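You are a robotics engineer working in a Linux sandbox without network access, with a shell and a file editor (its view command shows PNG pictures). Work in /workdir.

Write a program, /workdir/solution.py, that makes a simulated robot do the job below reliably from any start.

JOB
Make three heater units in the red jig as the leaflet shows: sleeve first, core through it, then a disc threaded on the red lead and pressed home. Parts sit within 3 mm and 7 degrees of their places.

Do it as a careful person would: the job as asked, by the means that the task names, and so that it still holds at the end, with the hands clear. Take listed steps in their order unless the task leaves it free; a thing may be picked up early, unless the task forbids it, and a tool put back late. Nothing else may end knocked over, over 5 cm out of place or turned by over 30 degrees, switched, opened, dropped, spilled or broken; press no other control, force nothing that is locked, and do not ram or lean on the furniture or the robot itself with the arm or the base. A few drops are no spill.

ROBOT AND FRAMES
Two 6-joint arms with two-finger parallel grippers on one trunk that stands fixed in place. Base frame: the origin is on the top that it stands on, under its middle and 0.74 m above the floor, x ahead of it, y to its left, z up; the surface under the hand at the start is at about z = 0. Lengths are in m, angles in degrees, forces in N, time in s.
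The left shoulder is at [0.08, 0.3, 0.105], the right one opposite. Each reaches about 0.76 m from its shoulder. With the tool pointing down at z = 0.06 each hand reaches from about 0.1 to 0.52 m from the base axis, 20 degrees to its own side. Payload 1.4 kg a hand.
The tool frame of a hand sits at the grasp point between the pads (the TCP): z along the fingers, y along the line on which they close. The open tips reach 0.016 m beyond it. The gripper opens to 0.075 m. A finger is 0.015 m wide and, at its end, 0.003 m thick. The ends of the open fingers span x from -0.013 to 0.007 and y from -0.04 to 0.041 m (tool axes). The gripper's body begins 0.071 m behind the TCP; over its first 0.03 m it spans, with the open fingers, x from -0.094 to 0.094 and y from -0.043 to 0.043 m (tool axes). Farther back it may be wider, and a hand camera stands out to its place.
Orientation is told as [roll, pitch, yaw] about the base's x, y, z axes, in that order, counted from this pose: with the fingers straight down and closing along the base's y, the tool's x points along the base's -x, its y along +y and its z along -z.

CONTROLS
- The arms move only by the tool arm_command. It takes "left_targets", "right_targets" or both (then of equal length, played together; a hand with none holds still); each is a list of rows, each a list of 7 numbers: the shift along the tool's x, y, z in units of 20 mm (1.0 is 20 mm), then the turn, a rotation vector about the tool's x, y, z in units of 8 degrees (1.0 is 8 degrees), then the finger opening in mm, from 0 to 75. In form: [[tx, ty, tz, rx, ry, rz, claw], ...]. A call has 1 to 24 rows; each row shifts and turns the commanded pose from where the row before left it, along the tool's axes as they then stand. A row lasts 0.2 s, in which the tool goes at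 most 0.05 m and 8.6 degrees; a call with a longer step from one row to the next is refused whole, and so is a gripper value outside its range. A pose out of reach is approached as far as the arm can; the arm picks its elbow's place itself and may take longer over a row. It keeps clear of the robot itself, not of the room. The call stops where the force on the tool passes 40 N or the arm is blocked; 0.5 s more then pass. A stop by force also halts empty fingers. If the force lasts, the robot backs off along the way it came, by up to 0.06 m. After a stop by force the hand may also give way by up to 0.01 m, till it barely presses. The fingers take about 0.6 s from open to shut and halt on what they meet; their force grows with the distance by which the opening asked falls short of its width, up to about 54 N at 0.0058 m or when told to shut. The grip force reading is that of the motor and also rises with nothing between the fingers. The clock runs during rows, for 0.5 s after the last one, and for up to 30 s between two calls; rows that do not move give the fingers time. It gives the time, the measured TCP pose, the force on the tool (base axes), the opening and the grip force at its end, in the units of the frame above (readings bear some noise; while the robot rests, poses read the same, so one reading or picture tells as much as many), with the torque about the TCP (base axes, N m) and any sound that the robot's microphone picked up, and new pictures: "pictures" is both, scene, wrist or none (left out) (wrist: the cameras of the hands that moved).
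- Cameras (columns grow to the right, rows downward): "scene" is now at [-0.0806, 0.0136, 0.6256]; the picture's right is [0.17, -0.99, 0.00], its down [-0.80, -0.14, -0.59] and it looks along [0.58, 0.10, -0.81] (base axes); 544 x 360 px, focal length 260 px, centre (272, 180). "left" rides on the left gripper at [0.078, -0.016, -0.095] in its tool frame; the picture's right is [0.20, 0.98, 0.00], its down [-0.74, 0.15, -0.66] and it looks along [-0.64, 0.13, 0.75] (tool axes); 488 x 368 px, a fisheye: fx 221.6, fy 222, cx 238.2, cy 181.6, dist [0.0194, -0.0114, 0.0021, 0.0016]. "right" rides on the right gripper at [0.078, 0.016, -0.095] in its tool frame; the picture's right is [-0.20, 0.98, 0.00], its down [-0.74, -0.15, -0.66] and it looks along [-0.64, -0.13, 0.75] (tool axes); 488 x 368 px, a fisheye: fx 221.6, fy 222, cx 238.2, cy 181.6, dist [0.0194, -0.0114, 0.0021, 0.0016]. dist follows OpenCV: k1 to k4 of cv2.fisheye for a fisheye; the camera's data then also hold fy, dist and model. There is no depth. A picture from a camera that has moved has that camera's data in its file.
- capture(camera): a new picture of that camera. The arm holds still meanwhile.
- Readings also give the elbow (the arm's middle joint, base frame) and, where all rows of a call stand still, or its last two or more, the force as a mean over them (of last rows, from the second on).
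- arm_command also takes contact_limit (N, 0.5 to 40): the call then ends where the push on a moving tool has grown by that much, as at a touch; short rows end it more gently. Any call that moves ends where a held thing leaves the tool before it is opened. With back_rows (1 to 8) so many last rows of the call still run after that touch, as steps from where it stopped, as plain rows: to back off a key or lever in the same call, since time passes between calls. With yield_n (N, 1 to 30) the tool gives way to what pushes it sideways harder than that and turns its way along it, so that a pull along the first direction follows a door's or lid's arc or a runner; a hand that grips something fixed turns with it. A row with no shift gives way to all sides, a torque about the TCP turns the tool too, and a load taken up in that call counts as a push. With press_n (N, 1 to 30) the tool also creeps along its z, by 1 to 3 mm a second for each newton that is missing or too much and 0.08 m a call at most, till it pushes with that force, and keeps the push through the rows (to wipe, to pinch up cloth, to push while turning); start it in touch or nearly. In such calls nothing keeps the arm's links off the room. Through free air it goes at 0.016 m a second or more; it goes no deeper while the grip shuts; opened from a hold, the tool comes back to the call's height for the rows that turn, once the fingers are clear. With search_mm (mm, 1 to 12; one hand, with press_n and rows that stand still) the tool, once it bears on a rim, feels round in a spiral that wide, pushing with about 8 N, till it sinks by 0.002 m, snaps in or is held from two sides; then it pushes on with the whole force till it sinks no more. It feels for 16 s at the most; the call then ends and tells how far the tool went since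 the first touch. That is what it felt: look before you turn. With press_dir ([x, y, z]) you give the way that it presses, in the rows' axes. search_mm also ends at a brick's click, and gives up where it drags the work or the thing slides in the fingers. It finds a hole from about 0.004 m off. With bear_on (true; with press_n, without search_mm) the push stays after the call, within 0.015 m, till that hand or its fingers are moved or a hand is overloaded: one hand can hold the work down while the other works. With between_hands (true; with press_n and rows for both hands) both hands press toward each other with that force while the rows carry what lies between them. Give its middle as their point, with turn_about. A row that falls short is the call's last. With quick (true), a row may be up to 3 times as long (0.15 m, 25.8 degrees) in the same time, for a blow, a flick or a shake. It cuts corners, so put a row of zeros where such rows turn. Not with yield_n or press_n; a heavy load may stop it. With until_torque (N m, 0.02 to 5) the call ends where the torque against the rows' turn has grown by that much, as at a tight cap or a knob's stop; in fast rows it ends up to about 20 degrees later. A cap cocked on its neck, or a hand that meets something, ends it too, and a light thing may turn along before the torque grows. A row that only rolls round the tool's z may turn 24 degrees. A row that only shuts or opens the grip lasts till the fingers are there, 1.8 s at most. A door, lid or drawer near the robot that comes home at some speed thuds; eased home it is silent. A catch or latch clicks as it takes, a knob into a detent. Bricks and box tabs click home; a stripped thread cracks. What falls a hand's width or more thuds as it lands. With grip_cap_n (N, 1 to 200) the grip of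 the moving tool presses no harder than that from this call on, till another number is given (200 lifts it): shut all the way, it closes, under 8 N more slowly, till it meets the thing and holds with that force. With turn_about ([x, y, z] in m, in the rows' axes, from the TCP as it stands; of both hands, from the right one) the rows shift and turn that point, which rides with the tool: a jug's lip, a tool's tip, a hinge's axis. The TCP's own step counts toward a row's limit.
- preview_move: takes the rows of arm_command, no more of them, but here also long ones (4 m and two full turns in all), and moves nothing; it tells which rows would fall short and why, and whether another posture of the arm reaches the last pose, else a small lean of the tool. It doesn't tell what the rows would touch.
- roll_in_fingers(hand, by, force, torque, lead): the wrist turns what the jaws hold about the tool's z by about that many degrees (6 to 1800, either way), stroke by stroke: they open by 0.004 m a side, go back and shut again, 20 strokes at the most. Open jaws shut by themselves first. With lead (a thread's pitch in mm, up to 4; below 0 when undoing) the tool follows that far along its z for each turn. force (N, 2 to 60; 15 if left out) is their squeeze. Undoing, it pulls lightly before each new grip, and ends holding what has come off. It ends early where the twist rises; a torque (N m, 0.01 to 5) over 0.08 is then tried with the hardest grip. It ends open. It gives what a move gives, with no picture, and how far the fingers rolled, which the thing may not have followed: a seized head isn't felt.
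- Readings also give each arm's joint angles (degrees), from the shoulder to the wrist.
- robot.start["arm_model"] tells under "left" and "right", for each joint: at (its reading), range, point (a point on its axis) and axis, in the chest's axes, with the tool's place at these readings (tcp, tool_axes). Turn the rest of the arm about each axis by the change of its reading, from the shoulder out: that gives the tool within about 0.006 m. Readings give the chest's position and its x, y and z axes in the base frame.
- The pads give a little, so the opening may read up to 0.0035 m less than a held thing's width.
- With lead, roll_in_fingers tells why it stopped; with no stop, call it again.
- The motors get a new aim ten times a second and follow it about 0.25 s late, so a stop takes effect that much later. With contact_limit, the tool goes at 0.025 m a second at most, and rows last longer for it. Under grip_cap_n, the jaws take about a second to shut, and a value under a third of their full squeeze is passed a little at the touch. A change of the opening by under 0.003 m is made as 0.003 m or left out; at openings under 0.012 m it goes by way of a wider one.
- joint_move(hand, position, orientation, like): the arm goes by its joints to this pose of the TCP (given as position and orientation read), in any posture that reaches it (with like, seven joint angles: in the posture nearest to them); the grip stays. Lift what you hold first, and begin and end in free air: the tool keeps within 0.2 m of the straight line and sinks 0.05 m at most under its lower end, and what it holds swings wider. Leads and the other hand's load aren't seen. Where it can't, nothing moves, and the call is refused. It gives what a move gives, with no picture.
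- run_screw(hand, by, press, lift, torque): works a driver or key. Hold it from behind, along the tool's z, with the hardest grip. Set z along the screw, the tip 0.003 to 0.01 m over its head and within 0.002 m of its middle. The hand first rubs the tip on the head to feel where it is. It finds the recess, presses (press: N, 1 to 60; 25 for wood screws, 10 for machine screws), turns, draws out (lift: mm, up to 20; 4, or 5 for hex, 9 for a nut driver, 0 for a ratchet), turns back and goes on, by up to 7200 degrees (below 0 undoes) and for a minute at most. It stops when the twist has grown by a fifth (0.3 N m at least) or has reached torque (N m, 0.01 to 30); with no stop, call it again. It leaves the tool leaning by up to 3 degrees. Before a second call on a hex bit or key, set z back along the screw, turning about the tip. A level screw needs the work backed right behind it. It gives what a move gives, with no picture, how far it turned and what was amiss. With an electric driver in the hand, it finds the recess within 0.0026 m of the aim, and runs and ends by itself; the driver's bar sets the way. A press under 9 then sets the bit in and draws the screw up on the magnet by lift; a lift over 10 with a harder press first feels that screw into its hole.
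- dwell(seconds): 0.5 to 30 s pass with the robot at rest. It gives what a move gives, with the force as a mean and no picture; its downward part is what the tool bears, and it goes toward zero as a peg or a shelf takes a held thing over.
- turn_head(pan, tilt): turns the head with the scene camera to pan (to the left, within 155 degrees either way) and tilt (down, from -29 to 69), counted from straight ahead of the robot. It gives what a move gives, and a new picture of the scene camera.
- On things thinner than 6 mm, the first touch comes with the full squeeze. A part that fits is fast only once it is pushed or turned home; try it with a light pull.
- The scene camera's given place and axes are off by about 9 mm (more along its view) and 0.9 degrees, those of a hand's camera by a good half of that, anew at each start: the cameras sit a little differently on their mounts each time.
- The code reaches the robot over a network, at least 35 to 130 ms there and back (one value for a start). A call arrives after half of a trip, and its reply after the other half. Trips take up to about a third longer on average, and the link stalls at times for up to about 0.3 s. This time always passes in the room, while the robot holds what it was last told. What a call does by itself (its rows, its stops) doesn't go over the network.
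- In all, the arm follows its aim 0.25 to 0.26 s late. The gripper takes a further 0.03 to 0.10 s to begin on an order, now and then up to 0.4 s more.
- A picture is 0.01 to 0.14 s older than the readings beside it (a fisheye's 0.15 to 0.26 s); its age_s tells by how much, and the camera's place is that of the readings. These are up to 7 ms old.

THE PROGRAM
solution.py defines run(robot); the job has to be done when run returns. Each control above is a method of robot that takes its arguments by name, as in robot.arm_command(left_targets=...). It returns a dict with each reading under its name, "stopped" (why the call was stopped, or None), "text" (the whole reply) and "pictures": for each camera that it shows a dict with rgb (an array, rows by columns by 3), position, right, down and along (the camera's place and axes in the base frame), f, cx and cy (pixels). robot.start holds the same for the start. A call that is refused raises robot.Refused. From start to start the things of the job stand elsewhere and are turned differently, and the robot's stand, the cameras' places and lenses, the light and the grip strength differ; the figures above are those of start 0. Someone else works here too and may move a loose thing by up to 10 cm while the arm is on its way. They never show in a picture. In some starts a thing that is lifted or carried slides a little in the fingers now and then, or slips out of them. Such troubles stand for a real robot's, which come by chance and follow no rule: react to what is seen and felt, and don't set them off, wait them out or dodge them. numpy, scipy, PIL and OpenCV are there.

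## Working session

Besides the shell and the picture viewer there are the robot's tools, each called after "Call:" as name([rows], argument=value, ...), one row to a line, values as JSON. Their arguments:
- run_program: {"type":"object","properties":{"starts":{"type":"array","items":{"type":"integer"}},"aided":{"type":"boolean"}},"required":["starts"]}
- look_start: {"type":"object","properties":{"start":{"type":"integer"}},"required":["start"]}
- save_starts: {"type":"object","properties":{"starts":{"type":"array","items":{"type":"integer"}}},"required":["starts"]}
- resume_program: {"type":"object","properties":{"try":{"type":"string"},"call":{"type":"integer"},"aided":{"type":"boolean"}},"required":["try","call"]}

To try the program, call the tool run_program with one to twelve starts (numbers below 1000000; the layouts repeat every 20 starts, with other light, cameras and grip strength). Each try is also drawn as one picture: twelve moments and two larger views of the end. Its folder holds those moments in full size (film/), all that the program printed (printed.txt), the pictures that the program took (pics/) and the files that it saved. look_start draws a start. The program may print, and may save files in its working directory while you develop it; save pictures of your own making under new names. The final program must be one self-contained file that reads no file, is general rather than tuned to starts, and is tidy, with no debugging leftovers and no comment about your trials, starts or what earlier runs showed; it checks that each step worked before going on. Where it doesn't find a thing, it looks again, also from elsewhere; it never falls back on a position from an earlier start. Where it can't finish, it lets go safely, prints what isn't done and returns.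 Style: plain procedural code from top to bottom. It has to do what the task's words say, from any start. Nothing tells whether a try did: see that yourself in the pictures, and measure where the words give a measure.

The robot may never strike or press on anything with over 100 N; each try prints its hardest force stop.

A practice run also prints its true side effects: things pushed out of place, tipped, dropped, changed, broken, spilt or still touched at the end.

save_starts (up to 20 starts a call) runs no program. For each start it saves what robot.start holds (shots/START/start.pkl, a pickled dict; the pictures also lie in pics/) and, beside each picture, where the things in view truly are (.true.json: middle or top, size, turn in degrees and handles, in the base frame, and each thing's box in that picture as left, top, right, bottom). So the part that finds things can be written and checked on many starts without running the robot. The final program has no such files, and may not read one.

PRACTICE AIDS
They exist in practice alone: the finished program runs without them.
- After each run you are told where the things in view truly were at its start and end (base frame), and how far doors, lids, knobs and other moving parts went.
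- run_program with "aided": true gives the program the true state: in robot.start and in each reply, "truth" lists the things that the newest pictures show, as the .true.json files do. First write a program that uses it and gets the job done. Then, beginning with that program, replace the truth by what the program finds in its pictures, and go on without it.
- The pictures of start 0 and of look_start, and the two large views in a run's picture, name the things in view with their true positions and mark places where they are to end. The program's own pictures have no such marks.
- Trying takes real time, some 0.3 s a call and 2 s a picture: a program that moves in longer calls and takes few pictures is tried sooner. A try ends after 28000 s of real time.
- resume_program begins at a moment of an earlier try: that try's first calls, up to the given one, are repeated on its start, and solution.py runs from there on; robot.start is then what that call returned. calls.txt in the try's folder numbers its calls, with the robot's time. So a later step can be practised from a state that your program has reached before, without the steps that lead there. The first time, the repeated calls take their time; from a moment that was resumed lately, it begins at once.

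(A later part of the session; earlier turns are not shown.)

```bash
cd /workdir/dev; cat src/c_*.py src/d_things.py
```

```text
# ---------------------------------------------------------------- pictures

def to_pixels(view, points):
    """Pixels of points given in the camera's frame."""
    centre = np.array([view["cx"], view["cy"]])
    if "dist" not in view:
        return points[..., :2] / np.maximum(points[..., 2:], MM) * view["f"] + centre
    radius = np.hypot(points[..., 0], points[..., 1]) + 1e-12
    angle = np.arctan2(radius, points[..., 2])
    bent = angle * np.polyval([*view["dist"][::-1], 1.0], angle ** 2)
    return points[..., :2] * (bent / radius)[..., None] * [view["f"], view["fy"]] + centre


def pixels_of(view, pose, points):
    """Pixels of points of a thing that stands at pose."""
    return to_pixels(view, apply(inverse(view["eye"]) @ pose, points))


def sample(image, pixels, how=cv2.INTER_LINEAR):
    pixels = np.atleast_2d(pixels).astype(np.float32)
    values = cv2.remap(image, pixels[..., 0], pixels[..., 1], how)
    return values.reshape(pixels.shape[:-1] + image.shape[2:])


def hide(view, pose, points, margin=2):
    """Takes the convex hull of these points out of the view's usable pixels."""
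    points = np.asarray(points)
    between = points[:, None, None] + np.linspace(0, 1, 5)[:, None] * (points[:, None] - points[:, None, None])
    hull = cv2.convexHull(np.round(pixels_of(view, pose, between.reshape(-1, 3))).astype(np.int32))
    cv2.fillConvexPoly(view["clear"], hull, 0)
    cv2.polylines(view["clear"], [hull], True, 0, 2 * margin)


def finger_corners(side, opening):
    return (FINGER + [0, opening / 2, 0]) * [1, side, 1]


def make_view(picture):
    view = dict(picture, image=picture["rgb"].astype(np.float32), slopes={})
    axes = Rotation.from_matrix(np.c_[picture["right"], picture["down"], picture["along"]]).as_matrix()
    view["eye"] = frame(axes, picture["position"])
    view["clear"] = np.zeros(picture["rgb"].shape[:2], np.uint8)
    view["clear"][3:-3, 3:-3] = 1
    if "dist" in view:
        rows, columns = np.indices(view["clear"].shape)
        view["clear"][(np.hypot(columns - view["cx"], rows - view["cy"]) > 236) | (rows > 300)] = 0
    return view


def take_picture(camera):
    return make_view(LINK["robot"].capture(camera=camera)["pictures"][camera])


def look(hand):
    """A picture of the hand's camera, with its true mount and with the fingers masked."""
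    view = take_picture(hand)
    view["tool"] = tool_pose(hand)
    view["eye"] = view["tool"] @ HANDS[hand]["mount"]
    for side in (-1, 1):
        corners = finger_corners(side, LINK["reply"][hand + "_opening"])
        hide(view, view["tool"], corners[[0, 1, 2, 4, 6]])
        hide(view, view["tool"], corners[2:])
    return view


# ---------------------------------------------------------------- matching outlines to edges
# An outline has one row per point: its place, its direction (anticlockwise round the thing as the
# camera sees it) and the mix of red, green and blue that falls on leaving the thing. A mix of
# zeros stands for any change of colour.

BLOOM = 0.3
REDDER = np.array([0.7, -0.7, 0.0])
BRIGHTER = np.array([0.5, 0.5, 0.5])
BLUER = np.array([0.0, -0.4, 0.9])
PALER = np.array([0.0, 0.7, 0.7])
ANY_CHANGE = np.zeros(3)


def line(a, b, count, mix):
    a, b = np.asarray(a, float), np.asarray(b, float)
    places = a + ((np.arange(count) + 0.5) / count)[:, None] * (b - a)
    return np.c_[places, np.tile(unit(b - a), (count, 1)), np.tile(mix, (count, 1))]


def arc(radius, height, first, last, count, mix):
    angles = np.radians(np.linspace(first, last, count))
    c, s, zero = np.cos(angles), np.sin(angles), np.zeros(count)
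    return np.c_[radius * c, radius * s, zero + height, -s, c, zero, np.tile(mix, (count, 1))]


def flanks(eye, radius, low, high, count, mix):
    """The two sides of an upright cylinder."""
    side = radius * np.cross(UP, unit(eye * [1, 1, 0]))
    return np.vstack([line(side + low * UP, side + high * UP, count, mix),
                      line(high * UP - side, low * UP - side, count, mix)])


def outline_pixels(view, pose, outline):
    """Where an outline shows, its outward normals there, and which of its points can be seen."""
    pixels = pixels_of(view, pose, outline[:, :3])
    along = unit(pixels_of(view, pose, outline[:, :3] + 0.1 * MM * outline[:, 3:6]) - pixels)
    return pixels, along[:, ::-1] * [-1, 1], sample(view["clear"], pixels, cv2.INTER_NEAREST) > 0


def fall(slopes, mix):
    return np.where(mix.any(-1), -(slopes * mix).sum(-1), 0.8 * np.linalg.norm(slopes, axis=-1))


def nearest_edges(view, pixels, normals, mix, reach):
    """Offset along each normal to the best edge within reach, in pixels, and that edge's strength."""
    steps = np.arange(-reach - 2, reach + 2.01, 0.5)
    across = pixels[:, None] + steps[:, None] * normals[:, None]
    along = normals[:, None, ::-1] * [1, -1]
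    colours = sum(sample(view["image"], across + k * along, cv2.INTER_CUBIC) for k in (-1, 0, 1)) / 3
    strength = fall(2 * ndimage.gaussian_filter1d(colours, 1.4, axis=1, order=1), mix[:, None])[:, 3:-3]
    steps = steps[4:-4]
    before, here, after = strength[:, :-2], strength[:, 1:-1], strength[:, 2:]
    peaks = np.where((here >= before) & (here > after), here, 0.0)
    best = np.arange(len(pixels)), np.argmax(peaks * np.exp(-0.5 * (steps / reach) ** 2), axis=1)
    bend = np.minimum((before - 2 * here + after)[best], -1e-6)
    return steps[best[1]] + np.clip(0.25 * (before - after)[best] / bend, -0.25, 0.25), peaks[best]


def rough_scores(view, poses, outline, blur, faint):
    """How well the outline lies on edges of the blurred picture, for many poses at once."""
    if blur not in view["slopes"]:
        soft = cv2.GaussianBlur(view["image"], (0, 0), blur)
        view["slopes"][blur] = [cv2.Sobel(soft, cv2.CV_32F, *d) * blur / 8 * view["clear"][..., None]
                                for d in ((1, 0), (0, 1))]
    _, normals, _ = outline_pixels(view, poses[0], outline)
    pixels = pixels_of(view, poses, outline[:, :3])
    slopes = sum(sample(image, pixels) * normals[:, k, None] for k, image in enumerate(view["slopes"][blur]))
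    strength = fall(slopes, outline[:, 6:])
    return (strength / (np.abs(strength) + 2 * faint)).sum(axis=1)


def refine(views, shape, pose, guess, doubt, faint):
    """Least-squares fit of the outline to the nearest edges. Returns the pose and a report.

    Bright things look a little too large, so the outline may also swell by part of a pixel.
    """
    swell, doubt = BLOOM, np.r_[doubt, 0.2]
    for reach in (4, 3, 2, 2):
        found = []
        for view in views:
            outline = shape(view, apply(inverse(pose), view["eye"][:3, 3]))
            pixels, normals, seen = outline_pixels(view, pose, outline)
            offsets, strength = nearest_edges(view, pixels + swell * normals, normals, outline[:, 6:], reach)
            edges = pixels + (swell + offsets)[:, None] * normals
            found.append((view, outline[:, :3], edges, normals, seen, strength))
        seen, strength = (np.concatenate([f[k] for f in found]) for k in (4, 5))
        usable = seen * np.clip(strength / faint - 0.5, 0, 1)
        for _ in range(3):
            poses = pose @ nudge(np.vstack([np.zeros(6), 1e-6 * np.eye(6)]))
            misses = np.hstack([((pixels_of(f[0], poses, f[1]) - f[2]) * f[3]).sum(-1) for f in found]) + swell
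            slopes = np.vstack([(misses[1:] - misses[0]) / 1e-6, np.ones(len(seen))])
            agree = usable / (1 + (misses[0] / (0.3 * reach)) ** 2)
            weights = agree / 0.5 ** 2
            off = np.r_[step_of(inverse(guess) @ pose), swell - BLOOM]
            certainty = (slopes * weights) @ slopes.T + np.diag(doubt ** -2.0)
            step = -np.linalg.solve(certainty, (slopes * weights) @ misses[0] + off / doubt ** 2)
            pose, swell = pose @ nudge(step[:6]), swell + step[6]
    return pose, {"share": agree.sum() / max(seen.sum(), 1), "seen": seen.mean(), "swell": swell,
                  "score": agree.sum() - 0.5 * ((off / doubt) ** 2).sum(),
                  "doubt": np.sqrt(np.diag(np.linalg.inv(certainty)))[:6]}


def fit(views, shape, guess, doubt, faint=4.0, blurs=()):
    """Finds the pose of a shape near guess. With blurs, it first tries many poses within the doubt."""
    starts = [guess]
    if blurs:
        random = np.random.default_rng(0)
        outlines = [shape(view, apply(inverse(guess), view["eye"][:3, 3])) for view in views]
        best, width = np.zeros((1, 6)), 1.1 * doubt
        for blur in blurs:
            steps = np.vstack([best, best[random.integers(len(best), size=1500)]
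                               + width * random.standard_normal((1500, 6))])
            poses = guess @ nudge(steps)
            scores = sum(rough_scores(v, poses, o, blur, faint) for v, o in zip(views, outlines))
            best = steps[np.argsort(0.2 * ((steps / doubt) ** 2).sum(axis=1) - scores)[:20]]
            width = 0.45 * width
        starts += list(guess @ nudge(best[[0, 1, 3, 7]]))
    return max((refine(views, shape, start, guess, doubt, faint) for start in starts), key=lambda f: f[1]["score"])


# ---------------------------------------------------------------- the cameras' mounts

def fingers_outline(view, eye):
    parts = []
    for side in (-1, 1):
        tip, taper, kink, knuckle, heel, root = finger_corners(side, view["opening"])[:6]
        edges = [(taper, kink, 8), (kink, knuckle, 14)]
        if side * (heel[1] - eye[1]) > 4 * MM:
            edges.append((root, heel, 14))
        for a, b, count in edges:
            a, b = a + 0.12 * (b - a), b + 0.12 * (a - b)
            parts.append(line(*((b, a) if side < 0 else (a, b))[::-1], count, -BRIGHTER))
        ahead = unit(tip - (kink + 0.7 * heel + 0.3 * root) / 2)
        across = unit(np.cross(ahead, tip - eye))
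        parts.append(line(tip - 1e-5 * across, tip + 1e-5 * across, 3, -BRIGHTER))
    return np.vstack(parts)


def find_mount(hand):
    """Finds where the hand's camera really sits, from the outline of its fingers against the wall."""
    side = np.sign(HANDS[hand]["base"][1])
    for yaw, lean in ((10, 58), (35, 66), (-10, 70)):
        travel(hand, frame(hand_axes(side * yaw, lean), HANDS[hand]["base"] + [0.23, side * 0.15, 0.19]))
        views = []
        for opening in (0.075, 0.026):
            opening = set_fingers(hand, opening)
            views.append(dict(take_picture(hand), eye=HANDS[hand]["mount"], opening=opening))
        fingers, report = fit(views, fingers_outline, np.eye(4), spread(5, 0.3), blurs=(6, 4, 2, 1.5))
        if report["share"] > 0.75:
            HANDS[hand]["mount"] = inverse(fingers) @ HANDS[hand]["mount"]
            return True
    return False


# ---------------------------------------------------------------- jig, holders and tray

def colour_maps(view):
    """How much each pixel looks like the jig, a holder, the tray, the table or a white part (0 to 1)."""
    if "maps" not in view:
        r, g, b = cv2.GaussianBlur(view["image"], (0, 0), 0.8).transpose(2, 0, 1)
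        total = r + g + b + 30
        red = np.clip(10 * (r - np.maximum(g, b)) / total - 0.3, 0, 1)
        blue = np.clip(12 * (b - g) / total - 0.7, 0, 1)
        greenish = (g - r) / total
        mat = (greenish > 0.04) & (blue == 0) & (view["clear"] > 0)
        usual, level = (np.median(greenish[mat]), np.median(g[mat])) if mat.any() else (0.1, 80.0)
        table = np.clip(2.5 * greenish / usual - 0.6, 0, 1) * (1 - blue)
        plain = (1 - table) * (1 - red) * (1 - blue)
        bright = np.clip(2 * np.minimum(r, g) / level - 2.4, 0, 1)
        view["maps"] = {"jig": red, "tray": blue, "table": table, "white": bright * (1 - red),
                        "sleeve holder": plain * (1 - bright), "core holder": plain * (1 - bright)}
    return view["maps"]


def plan_view(view, values, height, centre, span, cell):
    """A map of the picture's values on a level plane: the map and its cells' places."""
    steps = np.arange(-span, span + cell / 2, cell)
    places = np.stack(np.meshgrid(centre[0] + steps, centre[1] + steps, [height], indexing="ij"), -1)[:, :, 0]
    pixels = pixels_of(view, np.eye(4), places.reshape(-1, 3)).reshape(len(steps), -1, 2)
    return sample((values * view["clear"]).astype(np.float32), pixels), places


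def spot_block(view, name, centre, span, avoid=()):
    """The level rectangle near centre that looks most like the block: its pose and a score up to 1."""
    length, width, _, top = BLOCKS[name]
    maps, cell, rim = colour_maps(view), 0.004, 0.018
    span += 0.14
    own, places = plan_view(view, maps[name], top - 2 * MM, centre, span, cell)
    table, _ = plan_view(view, maps["table"], top - 2 * MM, centre, span, cell)
    white, _ = plan_view(view, maps["white"], top - 2 * MM, centre, span, cell)
    allowed = np.abs(places[..., :2] - centre[:2]).max(-1) < span - 0.14
    for other in avoid:
        allowed &= np.linalg.norm(places[..., :2] - other[:2], axis=-1) > 0.055
    size = int((np.hypot(length, width) / 2 + rim) / cell) + 1
    grid = np.moveaxis(np.mgrid[-size:size + 1, -size:size + 1, 0:1][..., 0], 0, -1) * cell
    best = None, -np.inf
    for yaw in range(-180, 0, 3):
        outside = (np.abs(grid @ about_z(yaw))[..., :2] - [length / 2, width / 2]).max(-1)
        inner = np.clip(0.5 - outside / cell, 0, 1).astype(np.float32)
        ring = (1 - inner) * (outside < rim)
        scores = (cv2.filter2D(own - table - 0.3 * white, -1, inner / inner.sum())
                  + cv2.filter2D(table - own, -1, ring / ring.sum())) / 2
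        at = np.unravel_index(np.argmax(np.where(allowed, scores, -np.inf)), scores.shape)
        if scores[at] > best[1]:
            best = frame(about_z(yaw), np.r_[places[at][:2], top]), scores[at]
    return best


def block_shape(name):
    length, width, side, _ = BLOCKS[name]
    corners = np.array([[1, 1, 0], [-1, 1, 0], [-1, -1, 0], [1, -1, 0]]) * [length / 2, width / 2, 0]
    rim, fold, corner = {"jig": (REDDER, REDDER, 3 * MM), "tray": (BLUER, BLUER, 25 * MM)}.get(
        name, (REDDER, BRIGHTER, 3 * MM))

    def shape(view, eye):
        parts = []
        for a, b in zip(corners, np.roll(corners, -1, axis=0)):
            along = unit(b - a)
            a, b = a + corner * along, b - corner * along
            count = int(np.linalg.norm(b - a) / (3.5 * MM))
            facing = unit(eye - (a + b) / 2) @ np.cross(along, UP)
            if facing < 0.06 or facing > 0.15:
                parts.append(line(a, b, count, fold if facing > 0.06 else rim))
            if facing > 0.25 and side:
                parts.append(line(a - side * UP, b - side * UP, count // 2, rim))
        return np.vstack(parts)
    return shape


def sight_block(hand, view, name, close=False):
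    """Updates the block's place from this picture, and the hand's tilt, as the block stands level."""
    shape, guess, faint = block_shape(name), PLACES[name], 3.0 if name == "jig" else 1.5
    if close:
        pose, report = fit([view], shape, guess, spread(2.0, (0.5, 0.5, 1.0)), faint, (2, 1.5))
    else:
        starts = [guess, spot_block(view, name, guess[:3, 3], 0.03)[0]]
        pose, report = max((fit([view], shape, start, spread((8, 8, 7), (2, 2, 3)), faint, (6, 4, 2, 1.5))
                            for start in starts), key=lambda found: found[1]["score"])
    if report["share"] < 0.45 or report["seen"] < 0.3:
        return False
    if pose[:3, 0] @ guess[:3, 0] < 0:
        pose = pose @ frame(about_z(180))
    level, tcp = turn_onto(pose[:3, 2], UP), view["tool"][:3, 3]
    swing = arm_turn(hand, tcp)
    HANDS[hand]["tilt"] = swing.T @ level @ swing @ HANDS[hand]["tilt"]
    level = frame(level, tcp - level @ tcp)
    view["tool"], view["eye"], PLACES[name] = level @ view["tool"], level @ view["eye"], level @ pose
    view["over"] = name
    return True
```

```bash
cd /workdir/dev; cat src/e_parts.py src/f_plan.py src/g_survey.py
```

```text
# ---------------------------------------------------------------- the parts' outlines
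# A part's frame lies at its lower end, with z along its axis.

def tube(eye, radius, low, high, count, mix, ends):
    """Silhouette of an upright cylinder seen from above, with its lower and upper ends or without."""
    facing = bearing(eye)
    parts = [flanks(eye, radius, low + 0.5 * MM, high - 0.5 * MM, count, mix)]
    count = int(5 + 1500 * radius)
    if "lower" in ends:
        parts.append(arc(radius, low, facing - 65, facing + 65, count, mix))
    if "upper" in ends:
        parts.append(arc(radius, high, facing + 105, facing + 255, count, mix))
    return np.vstack(parts)


def sleeve_shape(sunk):
    def shape(view, eye):
        facing = bearing(eye)
        if view.get("over") == "jig":
            return tube(eye, SLEEVE_RADIUS, sunk, SLEEVE_LENGTH, 10, -REDDER, ["upper"] + ["lower"] * (sunk == 0))
        return np.vstack([tube(eye, SLEEVE_RADIUS, sunk, SLEEVE_LENGTH, 8, PALER, ["upper"]),
                          arc(SLEEVE_RADIUS, SLEEVE_LENGTH, facing - 60, facing + 60, 7, PALER)])
    return shape


def collar_outline(eye):
    corners = np.array([[1, 1, 0], [-1, 1, 0], [-1, -1, 0], [1, -1, 0]]) * COLLAR_WIDTH / 2
    low, high = PIN_LENGTH * UP, (PIN_LENGTH + COLLAR_HEIGHT) * UP
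    ahead = np.roll(corners, -1, axis=0)
    facing = (unit(eye - low - corners) * unit(corners + ahead)).sum(axis=1)
    parts = []
    for k, (a, b) in enumerate(zip(corners, ahead)):
        inset = 0.1 * (b - a)
        if not 0 < facing[k] < 0.25:
            parts.append(line(a + inset + high, b - inset + high, 6, PALER))
        if facing[k] > 0:
            parts.append(line(a + inset + low, b - inset + low, 6, ANY_CHANGE))
        if (facing[k] > 0) != (facing[k - 3] > 0):
            parts.append(line(*((b + low, b + high) if facing[k] > 0 else (b + high, b + low)), 5, ANY_CHANGE))
    return np.vstack(parts)


def core_shape(sunk):
    def shape(view, eye):
        mix = ANY_CHANGE
        parts = [collar_outline(eye),
                 tube(eye, LEAD_RADIUS, PIN_LENGTH + COLLAR_HEIGHT + 6 * MM, LEAD_END, 12, REDDER, []),
                 arc(0.3 * MM, LEAD_END, bearing(eye) + 150, bearing(eye) + 210, 4, REDDER)]
        if sunk < PIN_LENGTH - 10 * MM:
            parts.append(tube(eye, PIN_RADIUS, max(sunk, 4 * MM), PIN_LENGTH - 5 * MM, 10, mix, []))
        if sunk == 0:
            parts.append(arc(0.8 * MM, 1.2 * MM, bearing(eye) - 50, bearing(eye) + 50, 5, mix))
        return np.vstack(parts)
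    return shape


def disc_shape(sunk):
    def shape(view, eye):
        facing = bearing(eye)
        return np.vstack([tube(eye, DISC_RADIUS, sunk, DISC_HEIGHT, 3, ANY_CHANGE, ["lower", "upper"]),
                          arc(DISC_RADIUS, DISC_HEIGHT, facing - 65, facing + 65, 16, BRIGHTER)])
    return shape


def see_part(view, kind, guess, doubt, sunk=0.0, pivot=0.0):
    """Fits a part that stands this deep in its hole and may tip about a point this high on it."""
    shape = {"sleeve": sleeve_shape, "core": core_shape, "disc": disc_shape}[kind](sunk)
    raised = lambda view, eye: shape(view, eye + pivot * UP) - np.r_[pivot * UP, np.zeros(6)]
    blurs = (4, 2, 1.5, 1) if doubt[:3].max() > 2 * MM else (2, 1.5, 1)
    pose, report = fit([view], raised, guess @ frame(None, pivot * UP), doubt, blurs=blurs)
    return pose @ frame(None, -pivot * UP), report


def spot_discs(view, centre, span, height):
    """Discs that lie near centre, with their lower faces at about this height."""
    white, places = plan_view(view, colour_maps(view)["white"], height + DISC_HEIGHT, centre, span, 2 * MM)
    radius = np.hypot(*np.mgrid[-12:13, -12:13]) * 2 * MM
    inner, ring = radius < DISC_RADIUS - 2 * MM, (radius > DISC_RADIUS + 5 * MM) & (radius < 0.024)
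    scores = cv2.filter2D(white, -1, inner / inner.sum() - ring / ring.sum())
    discs = []
    for place in places[(scores == ndimage.maximum_filter(scores, 13)) & (scores > 0.4)]:
        if any(np.linalg.norm((place - disc[:3, 3])[:2]) < 0.018 for disc in discs):
            continue
        pose, report = see_part(view, "disc", frame(None, place - DISC_HEIGHT * UP), spread((4, 4, 2.5), 1))
        if report["share"] > 0.5 and report["seen"] > 0.6:
            discs.append(pose)
    return discs

# ---------------------------------------------------------------- choosing a grip

# The hand in the tool frame: as points of fingers, body and camera, and as balls (place and radius).
HAND_POINTS = MM * np.vstack([
    [[x, side * y, z] for side in (-1, 1) for x, y, z in (
        (6, 19, 10), (6, 24, -10), (-28, 19, -10), (6, 33, -32), (-45, 22, -30), (6, 43, -55), (-55, 36, -55))],
    list(itertools.product((-50, -25, 0, 25, 50), (-50, -25, 0, 25, 50), (-71,))),
    list(itertools.product((64, 94), (-30, 0, 30), (-78, -112)))])
HAND_BALLS = MM * np.array([[20, 0, -125, 36], [-19, 0, -54, 49], [-44.5, 0, -166, 60]])


def grip_pose(kind, place, yaw, lean):
    """The tool's pose that holds an upright part whose lower end is at place."""
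    axes = hand_axes(yaw, lean)
    fingertip = place + KINDS[kind]["grip"] * UP - about_z(yaw)[..., 0] * 5 * MM * (1 - lean / 45)
    return frame(axes, fingertip - axes @ (FINGER[0] * [1, 0, 1]))


def socket(name, index, height=0.0):
    """The pose of a hole of the jig or of a holder, this high above the block's top."""
    pitch = JIG_PITCH if name == "jig" else HOLDER_PITCH
    return PLACES[name] @ frame(None, [(index - 1) * pitch, 0.0, height])


def gap_to_robot(hand, poses):
    """How far the hand stays from its own arm, from the other one and from the scene camera's pole."""
    balls = np.vstack([HAND_BALLS, np.r_[HANDS[hand]["mount"][:3, 3], 0.023]])
    centres = apply(poses, balls[:, :3])
    _, shoulder, elbow = arm_shape(hand, poses)
    other = HANDS[hand]["base"] * [1, -1, 1]
    gaps = []
    for foot, head, radius in ((shoulder * [1, 1, 0], shoulder, 0.04), (shoulder, elbow, 0.03),
                               (other, other + 0.4 * UP, 0.05), (0 * UP, 0.6 * UP, 0.035)):
        offsets, length = centres - foot[..., None, :], (head - foot)[..., None, :]
        share = np.clip((offsets * length).sum(-1) / (length ** 2).sum(-1), 0, 1)
        gaps.append((np.linalg.norm(offsets - share[..., None] * length, axis=-1) - balls[:, 3]).min(-1) - radius)
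    return np.min(gaps, axis=0)


def gap_to_parts(poses, place):
    """How far the hand stays from the tops of the standing parts, other than the one at place."""
    tops = [apply(pose, CORE_LENGTH * UP) for pose in STOCK["core"]]
    tops += [apply(pose, SLEEVE_LENGTH * UP) for pose in STOCK["sleeve"]]
    tops += [socket("jig", k, (0.0, 0.014, 0.057, 0.057)[count])[:3, 3] for k, count in enumerate(UNITS)]
    tops = np.array([top for top in tops if np.linalg.norm((top - place)[:2]) > 0.02])
    offsets = apply(poses, HAND_POINTS)[:, :, None] - tops
    return np.hypot(np.linalg.norm(offsets[..., :2], axis=-1), 1.5 * np.maximum(offsets[..., 2], 0)).min(axis=(1, 2))


def stand_costs(hand, poses, place, lift):
    """How awkward each of these poses is for holding a part at place and for raising it from there."""
    aims = as_command(hand, poses)
    every = np.array([poses, aims, shifted(aims, lift * UP)])
    room = arm_shape(hand, every[1:])[0].min(axis=0)
    robot_gap, part_gap = gap_to_robot(hand, every).min(axis=0), gap_to_parts(poses, place)
    twist = wrapped(bearing(poses[:, :3, 1]) - 90 - bearing(place - HANDS[hand]["base"]))
    costs = (np.maximum(0, 14 - room) ** 2 / 20 + (twist / 60) ** 2
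             + (np.maximum(0, 0.030 - robot_gap) / (6 * MM)) ** 2 + np.maximum(0, 0.032 - part_gap) / (1.5 * MM)
             + 100.0 * ((room < 2) | (robot_gap < 3 * MM) | (part_gap < 0.016)))
    for other, pose in TROUBLES:
        alike = (poses[:, :3, :3] * pose[:3, :3]).sum(axis=(1, 2)) > 1 + 2 * np.cos(np.radians(22))
        costs += 5.0 * (other == hand) * alike * (apart(poses, pose) < 0.025)
    return costs


def best_stand(hand, kind, pose, lean, block, lift):
    """The best yaw for holding a part that stands at pose on this block, and its cost."""
    turns = np.arange(-180.0, 180.0, 10.0)
    yaws = bearing(pose[:3, 0]) + turns
    costs = stand_costs(hand, grip_pose(kind, pose[:3, 3], yaws, lean), pose[:3, 3], lift)
    if block in PLACES:
        costs += 2.0 * np.cos(np.radians(yaws - bearing(PLACES[block][:3, 0]))) ** 2
    if kind == "core":
        costs += np.minimum((wrapped(turns, 90) / 15) ** 2, 3 if block == "jig" else np.inf)
    return yaws[np.argmin(costs)], costs.min()


def plan_grip(kind, holes):
    """Shares the parts in stock out among the holes. Returns the grip for the most awkward pair, or None."""
    facts, best = KINDS[kind], {}
    for hand, lean in itertools.product(HANDS, range(0, 46, 5)):
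        picks = [best_stand(hand, kind, source, lean, kind + " holder", facts["lift"]) for source in STOCK[kind]]
        sets = [best_stand(hand, kind, socket("jig", hole, facts["seat"]), lean, "jig", facts["depth"] + 0.02)
                for hole in holes]
        for i, j in itertools.product(range(len(picks)), range(len(sets))):
            cost = picks[i][1] + sets[j][1] + ((lean - 18) / 12) ** 2 + 0.5 * (not HANDS[hand]["busy"])
            if (i, j) not in best or cost < best[i, j]["cost"]:
                best[i, j] = {"cost": cost, "hand": hand, "lean": lean, "pick": picks[i][0], "set": sets[j][0],
                              "hole": holes[j], "source": STOCK[kind][i]}
    costs = np.reshape([grip["cost"] for grip in best.values()], (-1, len(holes)))
    grips = [best[pair] for pair in zip(*linear_sum_assignment(costs)) if best[pair]["cost"] < 100]
    return max(grips, key=lambda grip: grip["cost"], default=None)

# ---------------------------------------------------------------- finding things

def use(hand):
    """Sends the other hand to its rest, so that this one has the table to itself."""
    for other, state in HANDS.items():
        if other != hand and state["busy"]:
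            travel(other, rest_pose(other))
        state["busy"] = other == hand


def nearer_hand(place):
    return min(HANDS, key=lambda hand: abs(np.linalg.norm((place - HANDS[hand]["base"])[:2]) - 0.28))


def look_down_on(hand, place, turn=0.0):
    """A picture from high above the place."""
    use(hand)
    out = (place - HANDS[hand]["base"]) * [1, 1, 0]
    far = np.clip(np.linalg.norm(out) - 0.03, 0.2, 0.46)
    lean = np.interp(np.linalg.norm(out) - far, (-0.08, 0.03, 0.2), (0, 18, 35))
    travel(hand, frame(hand_axes(bearing(out) + turn, lean), HANDS[hand]["base"] + far * unit(out) + 0.14 * UP))
    return look(hand)


def overview():
    """Finds the blocks roughly in the scene picture."""
    use(None)
    view, centre = take_picture("scene"), np.array([0.3, 0.12, 0.0])
    for name in ("jig", "tray"):
        PLACES[name] = spot_block(view, name, centre, 0.45)[0]
    first = spot_block(view, "sleeve holder", centre, 0.45)[0][:3, 3]
    second = spot_block(view, "sleeve holder", centre, 0.45, [first])[0][:3, 3]
    for name, place in zip(("sleeve holder", "core holder"), sorted((first, second), key=lambda p: p[0])):
        PLACES[name] = spot_block(view, name, place, 0.02)[0]


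def survey(hand, name):
    """Looks for a block from above, round where it was last seen. Returns the picture, or None."""
    others = [PLACES[other][:3, 3] for other in BLOCKS if other != name]
    for turn in (0, 35, -35):
        view = look_down_on(hand, PLACES[name][:3, 3], turn)
        pose, score = spot_block(view, name, PLACES[name][:3, 3], 0.13, others)
        say("spot", name, pose, score)
        if score < 0.3:
            continue
        moved = np.linalg.norm((pose - PLACES[name])[:2, 3])
        PLACES[name] = pose @ frame(about_z(0 if pose[:3, 0] @ PLACES[name][:3, 0] > 0 else 180))
        if moved < 0.05 and (name == "tray" or sight_block(hand, view, name)):
            return view
    return None


def in_holder(view, kind, index):
    name = kind + " holder"
    sunk = BLOCKS[name][3] - FLOOR
    doubt = spread((0.8, 0.8, 0.3), (1.5, 1.5, 12 if kind == "core" else 1))
    return see_part(view, kind, socket(name, index, -sunk), doubt, sunk + MM)


def take_stock(kind):
    name = "tray" if kind == "disc" else kind + " holder"
    hand = nearer_hand(PLACES[name][:3, 3])
    view = survey(hand, name)
    if view is None:
        STOCK[kind] = []
    elif kind == "disc":
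        STOCK[kind] = spot_discs(view, PLACES[name][:3, 3], 0.14, FLOOR)
    else:
        STOCK[kind] = [pose for pose, report in (in_holder(view, kind, k) for k in range(3)) if report["share"] > 0.45]
```

```bash
cd /workdir/dev; cat src/h_pick.py src/i_set.py src/k_run.py; cat debug.py lg.sh
```

```text
# ---------------------------------------------------------------- taking a part

def can_reach(hand, poses):
    use(hand)
    rows = rows_between(HANDS[hand]["aim"], [as_command(hand, pose) for pose in poses], HANDS[hand]["opening"], 10.0)
    return "every row is in reach" in LINK["robot"].preview_move(**{hand + "_targets": rows})["text"]


def choose_grip(kind, hole):
    """The best way of bringing one of the parts in stock to this hole that the arm can really do."""
    target = socket("jig", hole, KINDS[kind]["seat"])
    options = [option for source in STOCK[kind] for option in grip_options(kind, source, target)]
    for option in sorted(options, key=lambda option: option["cost"] + 0.5 * (not HANDS[option["hand"]]["busy"])):
        poses = []
        for end, yaw in ((option["source"], option["pick"]), (target, option["set"])):
            low = grip_pose(kind, end[:3, 3], yaw, option["lean"])
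            poses += [shifted(low, 0.04 * UP), low, shifted(low, 0.04 * UP)]
        if can_reach(option["hand"], poses):
            return option
    return None


def at_grip(kind, grip, part, height=0.0):
    return grip_pose(kind, part[:3, 3] + height * UP, grip["pick"], grip["lean"])


def reach_into_holder(kind, grip):
    """Brings the open fingers round a part in its holder. Returns the part's pose, or None if it is gone."""
    hand, name, part = grip["hand"], kind + " holder", grip["source"]
    index = min(range(3), key=lambda k: np.linalg.norm((socket(name, k) - part)[:2, 3]))
    view = look(hand)
    if not sight_block(hand, view, name):
        return None
    part, report = in_holder(view, kind, index)
    if report["share"] < 0.45 or np.linalg.norm((part - grip["source"])[:2, 3]) > 0.035:
        return None
    inside = inverse(PLACES[name]) @ part
    move(hand, within_reach(hand, at_grip(kind, grip, part, KINDS[kind]["hover"])))
    for height in (0.012, 0.0, 0.0, 0.0):
        settle(hand, at_grip(kind, grip, part, height), within=0.8 * MM)
        if not sight_block(hand, look(hand), name, close=True):
            return None
        part = PLACES[name] @ inside
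        if np.linalg.norm((at_grip(kind, grip, part) - tool_pose(hand))[:3, 3]) < 1.3 * MM:
            break
    return part


def reach_round_disc(kind, grip):
    """Brings the open fingers round a disc. A light touch on what it lies on tells its height."""
    hand, part = grip["hand"], grip["source"]
    discs = spot_discs(look(hand), part[:3, 3], 0.06, part[2, 3])
    discs = [disc for disc in discs if np.linalg.norm((disc - part)[:2, 3]) < 0.03]
    if not discs:
        return None
    part = discs[0]
    settle(hand, at_grip(kind, grip, part, 0.018), within=MM)
    part, report = see_part(look(hand), kind, part, spread((2, 2, 1), 0.7))
    if report["share"] < 0.5:
        return None
    settle(hand, at_grip(kind, grip, part, 0.014), within=MM)
    if not lower(hand, 0.03):
        return None
    view = look(hand)
    part = along_ray(view, part, apply(view["tool"], FINGER[0] * [1, 0, 1])[2])
    for doubt in (spread((3, 3, 0.05), 0.5), spread((1.5, 1.5, 0.05), 0.5)):
        part, report = see_part(view, kind, frame(None, part[:3, 3]), doubt)
        if report["share"] < 0.5:
            return None
        settle(hand, at_grip(kind, grip, part), within=0.6 * MM)
        view = look(hand)
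    return part


def along_ray(view, pose, height):
    """The pose, slid along the camera's line of sight to this height."""
    ray = pose[:3, 3] - view["eye"][:3, 3]
    return shifted(pose, ray * (height - pose[2, 3]) / ray[2])


def holding(hand, kind):
    width = KINDS[kind]["width"]
    return max(width - 4.5 * MM, 2.5 * MM) < LINK["reply"][hand + "_opening"] < width + 2 * MM


def between_pads(kind, pose):
    """A part's pose in the tool frame once the pads have centred and straightened it."""
    pinch = KINDS[kind]["grip"] + 4 * MM
    axis = unit(pose[:3, 2] * [1, 0, 1])
    turn = np.c_[np.cross([0, 1, 0], axis), [0, 1, 0], axis]
    return frame(turn, apply(pose, pinch * UP) * [1, 0, 1] - pinch * axis)


def pick(kind, grip):
    """Takes the part and lifts it. Returns its pose in the tool frame, or None."""
    hand, facts = grip["hand"], KINDS[kind]
    travel(hand, at_grip(kind, grip, grip["source"], facts["hover"]), opening=facts["opening"])
    part = (reach_round_disc if kind == "disc" else reach_into_holder)(kind, grip)
    if part is None:
        return None
    held = between_pads(kind, inverse(tool_pose(hand)) @ part)
    set_fingers(hand, 0.0)
    if holding(hand, kind):
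        rise(hand, facts["lift"])
    if not holding(hand, kind):
        set_fingers(hand, facts["opening"])
        return None
    STOCK[kind] = [pose for pose in STOCK[kind] if pose is not grip["source"]]
    return held

# ---------------------------------------------------------------- fitting a part

def see_seated(view, kind, hole, slack=0.5):
    """Fits a part at its seat in the jig, with this much doubt in mm about its height."""
    seat = KINDS[kind]["seat"]
    sunk = {"sleeve": MM - seat, "core": PIN_LENGTH, "disc": 0.0}[kind]
    doubt = spread((0.5, 0.5, slack), (1.2, 1.2, 20 if kind == "core" else 1))
    return see_part(view, kind, socket("jig", hole, seat), doubt, sunk, pivot=max(0.0, -seat))


def find_mouth(view, kind, hole):
    """Where the part's lower end has to go in, in the jig's frame."""
    mouth = socket("jig", hole, KINDS[kind]["seat"] + KINDS[kind]["depth"])[:3, 3]
    if kind != "sleeve":
        below, length = ("sleeve", SLEEVE_LENGTH) if kind == "core" else ("core", CORE_LENGTH)
        pose, report = see_seated(view, below, hole, 0.2)
        if report["share"] > 0.5:
            mouth = apply(pose, length * UP)
    return apply(inverse(PLACES["jig"]), mouth)


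def over(grip, held, place):
    """The tool's pose that holds the part upright with its lower end at place."""
    axes = hand_axes(grip["set"], grip["lean"])
    turn = turn_onto(axes @ held[:3, 2], UP) @ axes
    return frame(turn, place - turn @ held[:3, 3])


def see_held(view, kind, held):
    """The part's pose in the tool frame as this picture shows it, or None."""
    pinch = KINDS[kind]["grip"] + 4 * MM
    found = [see_part(view, kind, view["tool"] @ held, doubt, pivot=pinch)
             for doubt in (spread((0.4, 0.4, 0.3), (0.7, 0.7, 1)), spread((2.5, 0.6, 3), (1, 8, 1)))]
    pose, report = max(found, key=lambda f: f[1]["score"] - 6 * (f is found[1]))
    return inverse(view["tool"]) @ pose if report["share"] > 0.35 else None


def set_in(kind, hole, grip, held):
    """Puts the held part into its place. Returns True once it has gone all the way down."""
    hand, facts = grip["hand"], KINDS[kind]
    travel(hand, over(grip, held, socket("jig", hole, facts["seat"] + facts["depth"] + 0.028)[:3, 3]))
    view = look(hand)
    if not holding(hand, kind) or not sight_block(hand, view, "jig"):
        return False
    mouth = find_mouth(view, kind, hole)
    heading = about_z(grip["set"])
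    aside = heading[:, 1] * (1 if heading[:, 1] @ (PLACES["jig"] - socket("jig", hole))[:3, 3] > 0 else -1)
    for attempt in range(3):
        spot = apply(PLACES["jig"], mouth) + 0.010 * UP + 0.013 * aside - 0.022 * heading[:, 0]
        move(hand, over(grip, held, spot), stride=0.012, rest=1)
        view = look(hand)
        sight_block(hand, view, "jig", close=True)
        seen = see_held(view, kind, held)
        say("held", held, "seen", seen, "mouth", mouth * 1e3)
        held = held if seen is None else seen
        move(hand, over(grip, held, apply(PLACES["jig"], mouth) + 0.010 * UP), stride=0.012)
        for gap in (0.005, 0.003):
            settle(hand, over(grip, held, apply(PLACES["jig"], mouth) + gap * UP))
            if gap > 0.004:
                sight_block(hand, look(hand), "jig", close=True)
        blocked = lower(hand, gap + 0.009)
        if not blocked:
            blocked = lower(hand, facts["depth"] - 0.009 + 0.009, 4 * MM)
        view = look(hand)
        sight_block(hand, view, "jig", close=True)
        end = apply(inverse(PLACES["jig"]) @ view["tool"], held[:3, 3])
        say("RESULT", kind, "blocked", blocked, "end-mouth", (end - mouth) * 1e3, "above seat %.1f" % ((end[2] - facts["seat"]) * 1e3))
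        if end[2] < facts["seat"] + 0.008:
            return True
        rise(hand, mouth[2] - end[2] + 0.010)
    return False


def press_home(hand):
    """Pushes the held disc down its lead until it snaps home."""
    for _ in range(12):
        if "snap" in LINK["heard"] or not command(hand, [shifted(HANDS[hand]["aim"], -2 * MM * UP)]):
            break
    say("PRESS", LINK["heard"], LINK["reply"][hand + "_force"])
    return "snap" in LINK["heard"]


def let_go(hand, kind):
    move(hand, tool_pose(hand))
    set_fingers(hand, KINDS[kind]["opening"])
    rise(hand, 0.06)

# ---------------------------------------------------------------- the job

def add_part(kind, hole):
    """Fetches one part and fits it at this hole. Returns True once it is seen to sit there."""
    for _ in range(4):
        if not STOCK[kind]:
            take_stock(kind)
        grip = choose_grip(kind, hole)
        if grip is None:
            return False
        hand = grip["hand"]
        held = pick(kind, grip)
        if held is None:
            STOCK[kind] = []
            continue
        LINK["heard"] = ""
        done = set_in(kind, hole, grip, held) and (kind != "disc" or press_home(hand))
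        let_go(hand, kind)
        view = look(hand)
        sight_block(hand, view, "jig")
        pose, report = see_seated(view, kind, hole, 1.5)
        say("SEATED", kind, hole, done, inverse(socket("jig", hole, KINDS[kind]["seat"])) @ pose, report["share"])
        if report["share"] > 0.5:
            return True
    return False


def run(robot):
    LINK.update(robot=robot, reply=robot.start, heard="")
    UNITS[:] = [0, 0, 0]
    STOCK.update(sleeve=[], core=[], disc=[])
    for hand, side in (("left", 1), ("right", -1)):
        HANDS[hand] = {"base": np.array([0.06, 0.3 * side, 0.0]), "aim": reading(hand), "busy": False,
                       "opening": 0.075, "tilt": np.eye(3),
                       "mount": inverse(reading(hand)) @ take_picture(hand)["eye"]}
    for hand in HANDS:
        find_mount(hand)
    overview()
    for hand in HANDS:
        survey(hand, "jig")
    take_stock("core")
    for count, kind in enumerate(KINDS):
        for hole in range(3):
            if UNITS[hole] == count and add_part(kind, hole):
                UNITS[hole] += 1
    use(None)
    print("units", UNITS)


# ================================================================ DEBUG
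import os, pickle, time, traceback, sys
np.set_printoptions(precision=2, suppress=True, linewidth=250)
_D = dict(depth=0, calls=0, fits=[], pics={}, out=None, t=0.0, pic=None)
def _f(x):
    if isinstance(x, np.ndarray) and x.shape == (4, 4):
        z = x[:3, 2]
        return '<%.1f %.1f %.1f|y%.1f z%.1f,%.1f>' % (*x[:3, 3] * 1e3, bearing(x[:3, 0]), *np.degrees(np.arcsin(np.clip(z[:2], -1, 1))))
    if isinstance(x, dict):
        if 'rgb' in x: return 'pic%s' % x.get('n')
        return '{' + ' '.join('%s:%s' % (k, _f(v)) for k, v in x.items() if k != 'doubt') + '}'
    if isinstance(x, (list, tuple)): return '[' + ' '.join(map(_f, x[:8])) + ']'
    if isinstance(x, (float, np.floating)): return '%.4g' % x
    if callable(x): return x.__qualname__.split('.')[0]
    return str(x)
def say(*a):
    _D['out'].write('%3d %5.1f %s%s\n' % (_D['calls'], _D['t'], '  ' * _D['depth'], ' '.join(map(_f, a)))); _D['out'].flush()
class _Robot:
    def __init__(s, r): s.r = r; s.start = r.start; s.Refused = r.Refused
    def __getattr__(s, n):
        def call(**k):
            r = getattr(s.r, n)(**k)
            if n != 'preview_move': _D['calls'] += 1; _D['t'] = r.get('time', _D['t'])
            elif 'every row' not in r['text']: say('PREVIEW', r['text'][:140])
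            if n == 'capture': r['pictures'][k['camera']]['n'] = _D['calls']; c = _D.setdefault('caps', {}); c[_D['calls']] = len(c)
            if n not in ('capture', 'preview_move'):
                extra = [l for l in r['text'].split('\n') if not l.startswith(('left_', 'right_', 'left joints allow', 'right joints allow', 'time', 'chest', 'head', 'truth'))]
                extra = ' '.join(extra).strip()
                if extra or r.get('stopped'): say('!!', n, r.get('stopped'), extra[:400])
                if VERBOSE:
                    h = 'left' if 'left_targets' in k else 'right'
                    say('.', h, len(k.get(h + '_targets', [])), 'lag', (np.array(r[h + '_position']) - HANDS[h]['aim'][:3, 3]) * 1e3, r[h + '_force'], r[h + '_opening'], r[h + '_grip_force'])
            if 'truth' in r: _D.setdefault('truth', {})[_D['calls']] = r['truth']
            return r
        return call
def _trace(name):
    f = globals()[name]
    def g(*a, **k):
        say('>', name, *a); _D['depth'] += 1
        try: r = f(*a, **k)
        finally: _D['depth'] -= 1
        if r is not None: say('<', name, r)
        return r
    globals()[name] = g
_fit = fit
def fit(views, shape, guess, doubt, *a, **k):
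    pose, rep = _fit(views, shape, guess, doubt, *a, **k)
    v = views[0]
    o = shape(v, apply(inverse(pose), v['eye'][:3, 3])); px, n, seen = outline_pixels(v, pose, o)
    _D['fits'].append((v.get('n'), _f(shape), px.astype(np.float32), seen, rep['share']))
    st = step_of(inverse(guess) @ pose)
    say('fit', v, _D.pop('kind', None) or shape, 'step', st[:3] * 1e3, np.degrees(st[3:]), 'sh %.2f seen %.2f sw %.2f sc %.0f' % (rep['share'], rep['seen'], rep['swell'], rep['score']))
    return pose, rep
_see = see_part
def see_part(view, kind, *a, **k):
    _D['kind'] = kind
    return _see(view, kind, *a, **k)
_sight = sight_block
def sight_block(hand, view, name, *a, **k):
    r = _sight(hand, view, name, *a, **k)
    _D['pics'][view['n']].update(eye=view['eye'], tool=view['tool'], places=dict(PLACES), over=view.get('over'))
    return r
_look = look
def look(hand):
    v = _look(hand)
    _D['pics'][v['n']] = dict({k: x for k, x in v.items() if k not in ('image', 'slopes', 'rgb', 'clear')}, hand=hand, opening=LINK['reply'][hand + '_opening'], places=dict(PLACES))
    return v
VERBOSE = True
for _n in 'find_mount overview survey take_stock choose_grip pick add_part fetch set_in insert press_home recover inspect find_stray put_back'.split():
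    if _n in globals(): _trace(_n)
_run = run
def run(robot):
    _D['out'] = open('log.txt', 'w'); t = time.process_time()
    try: _run(_Robot(robot))
    except Exception:
        say(traceback.format_exc()); print(traceback.format_exc()[-1200:])
    finally:
        say('END', PLACES, [np.degrees(Rotation.from_matrix(h['tilt']).as_rotvec()) for h in HANDS.values()])
        print('calls', _D['calls'], 'time', _D['t'], 'cpu %.0f' % (time.process_time() - t))
        pickle.dump({k: _D.get(k) for k in ('fits', 'pics', 'truth', 'caps')}, open('dbg.pkl', 'wb'))
#!/bin/bash
# lg.sh RUN_startS : log without the motion lines and the unremarkable block fits
grep -v "^ *[0-9]* *[0-9.]* *\. " /workdir/runs/$1/log.txt | grep -v "block_shape.* sh 0\.[6-9]" | grep -v PREVIEW | grep -v "None *stops so far" | sed 's/source:.*//; s/  */ /g' | cut -c1-${2:-170}
```

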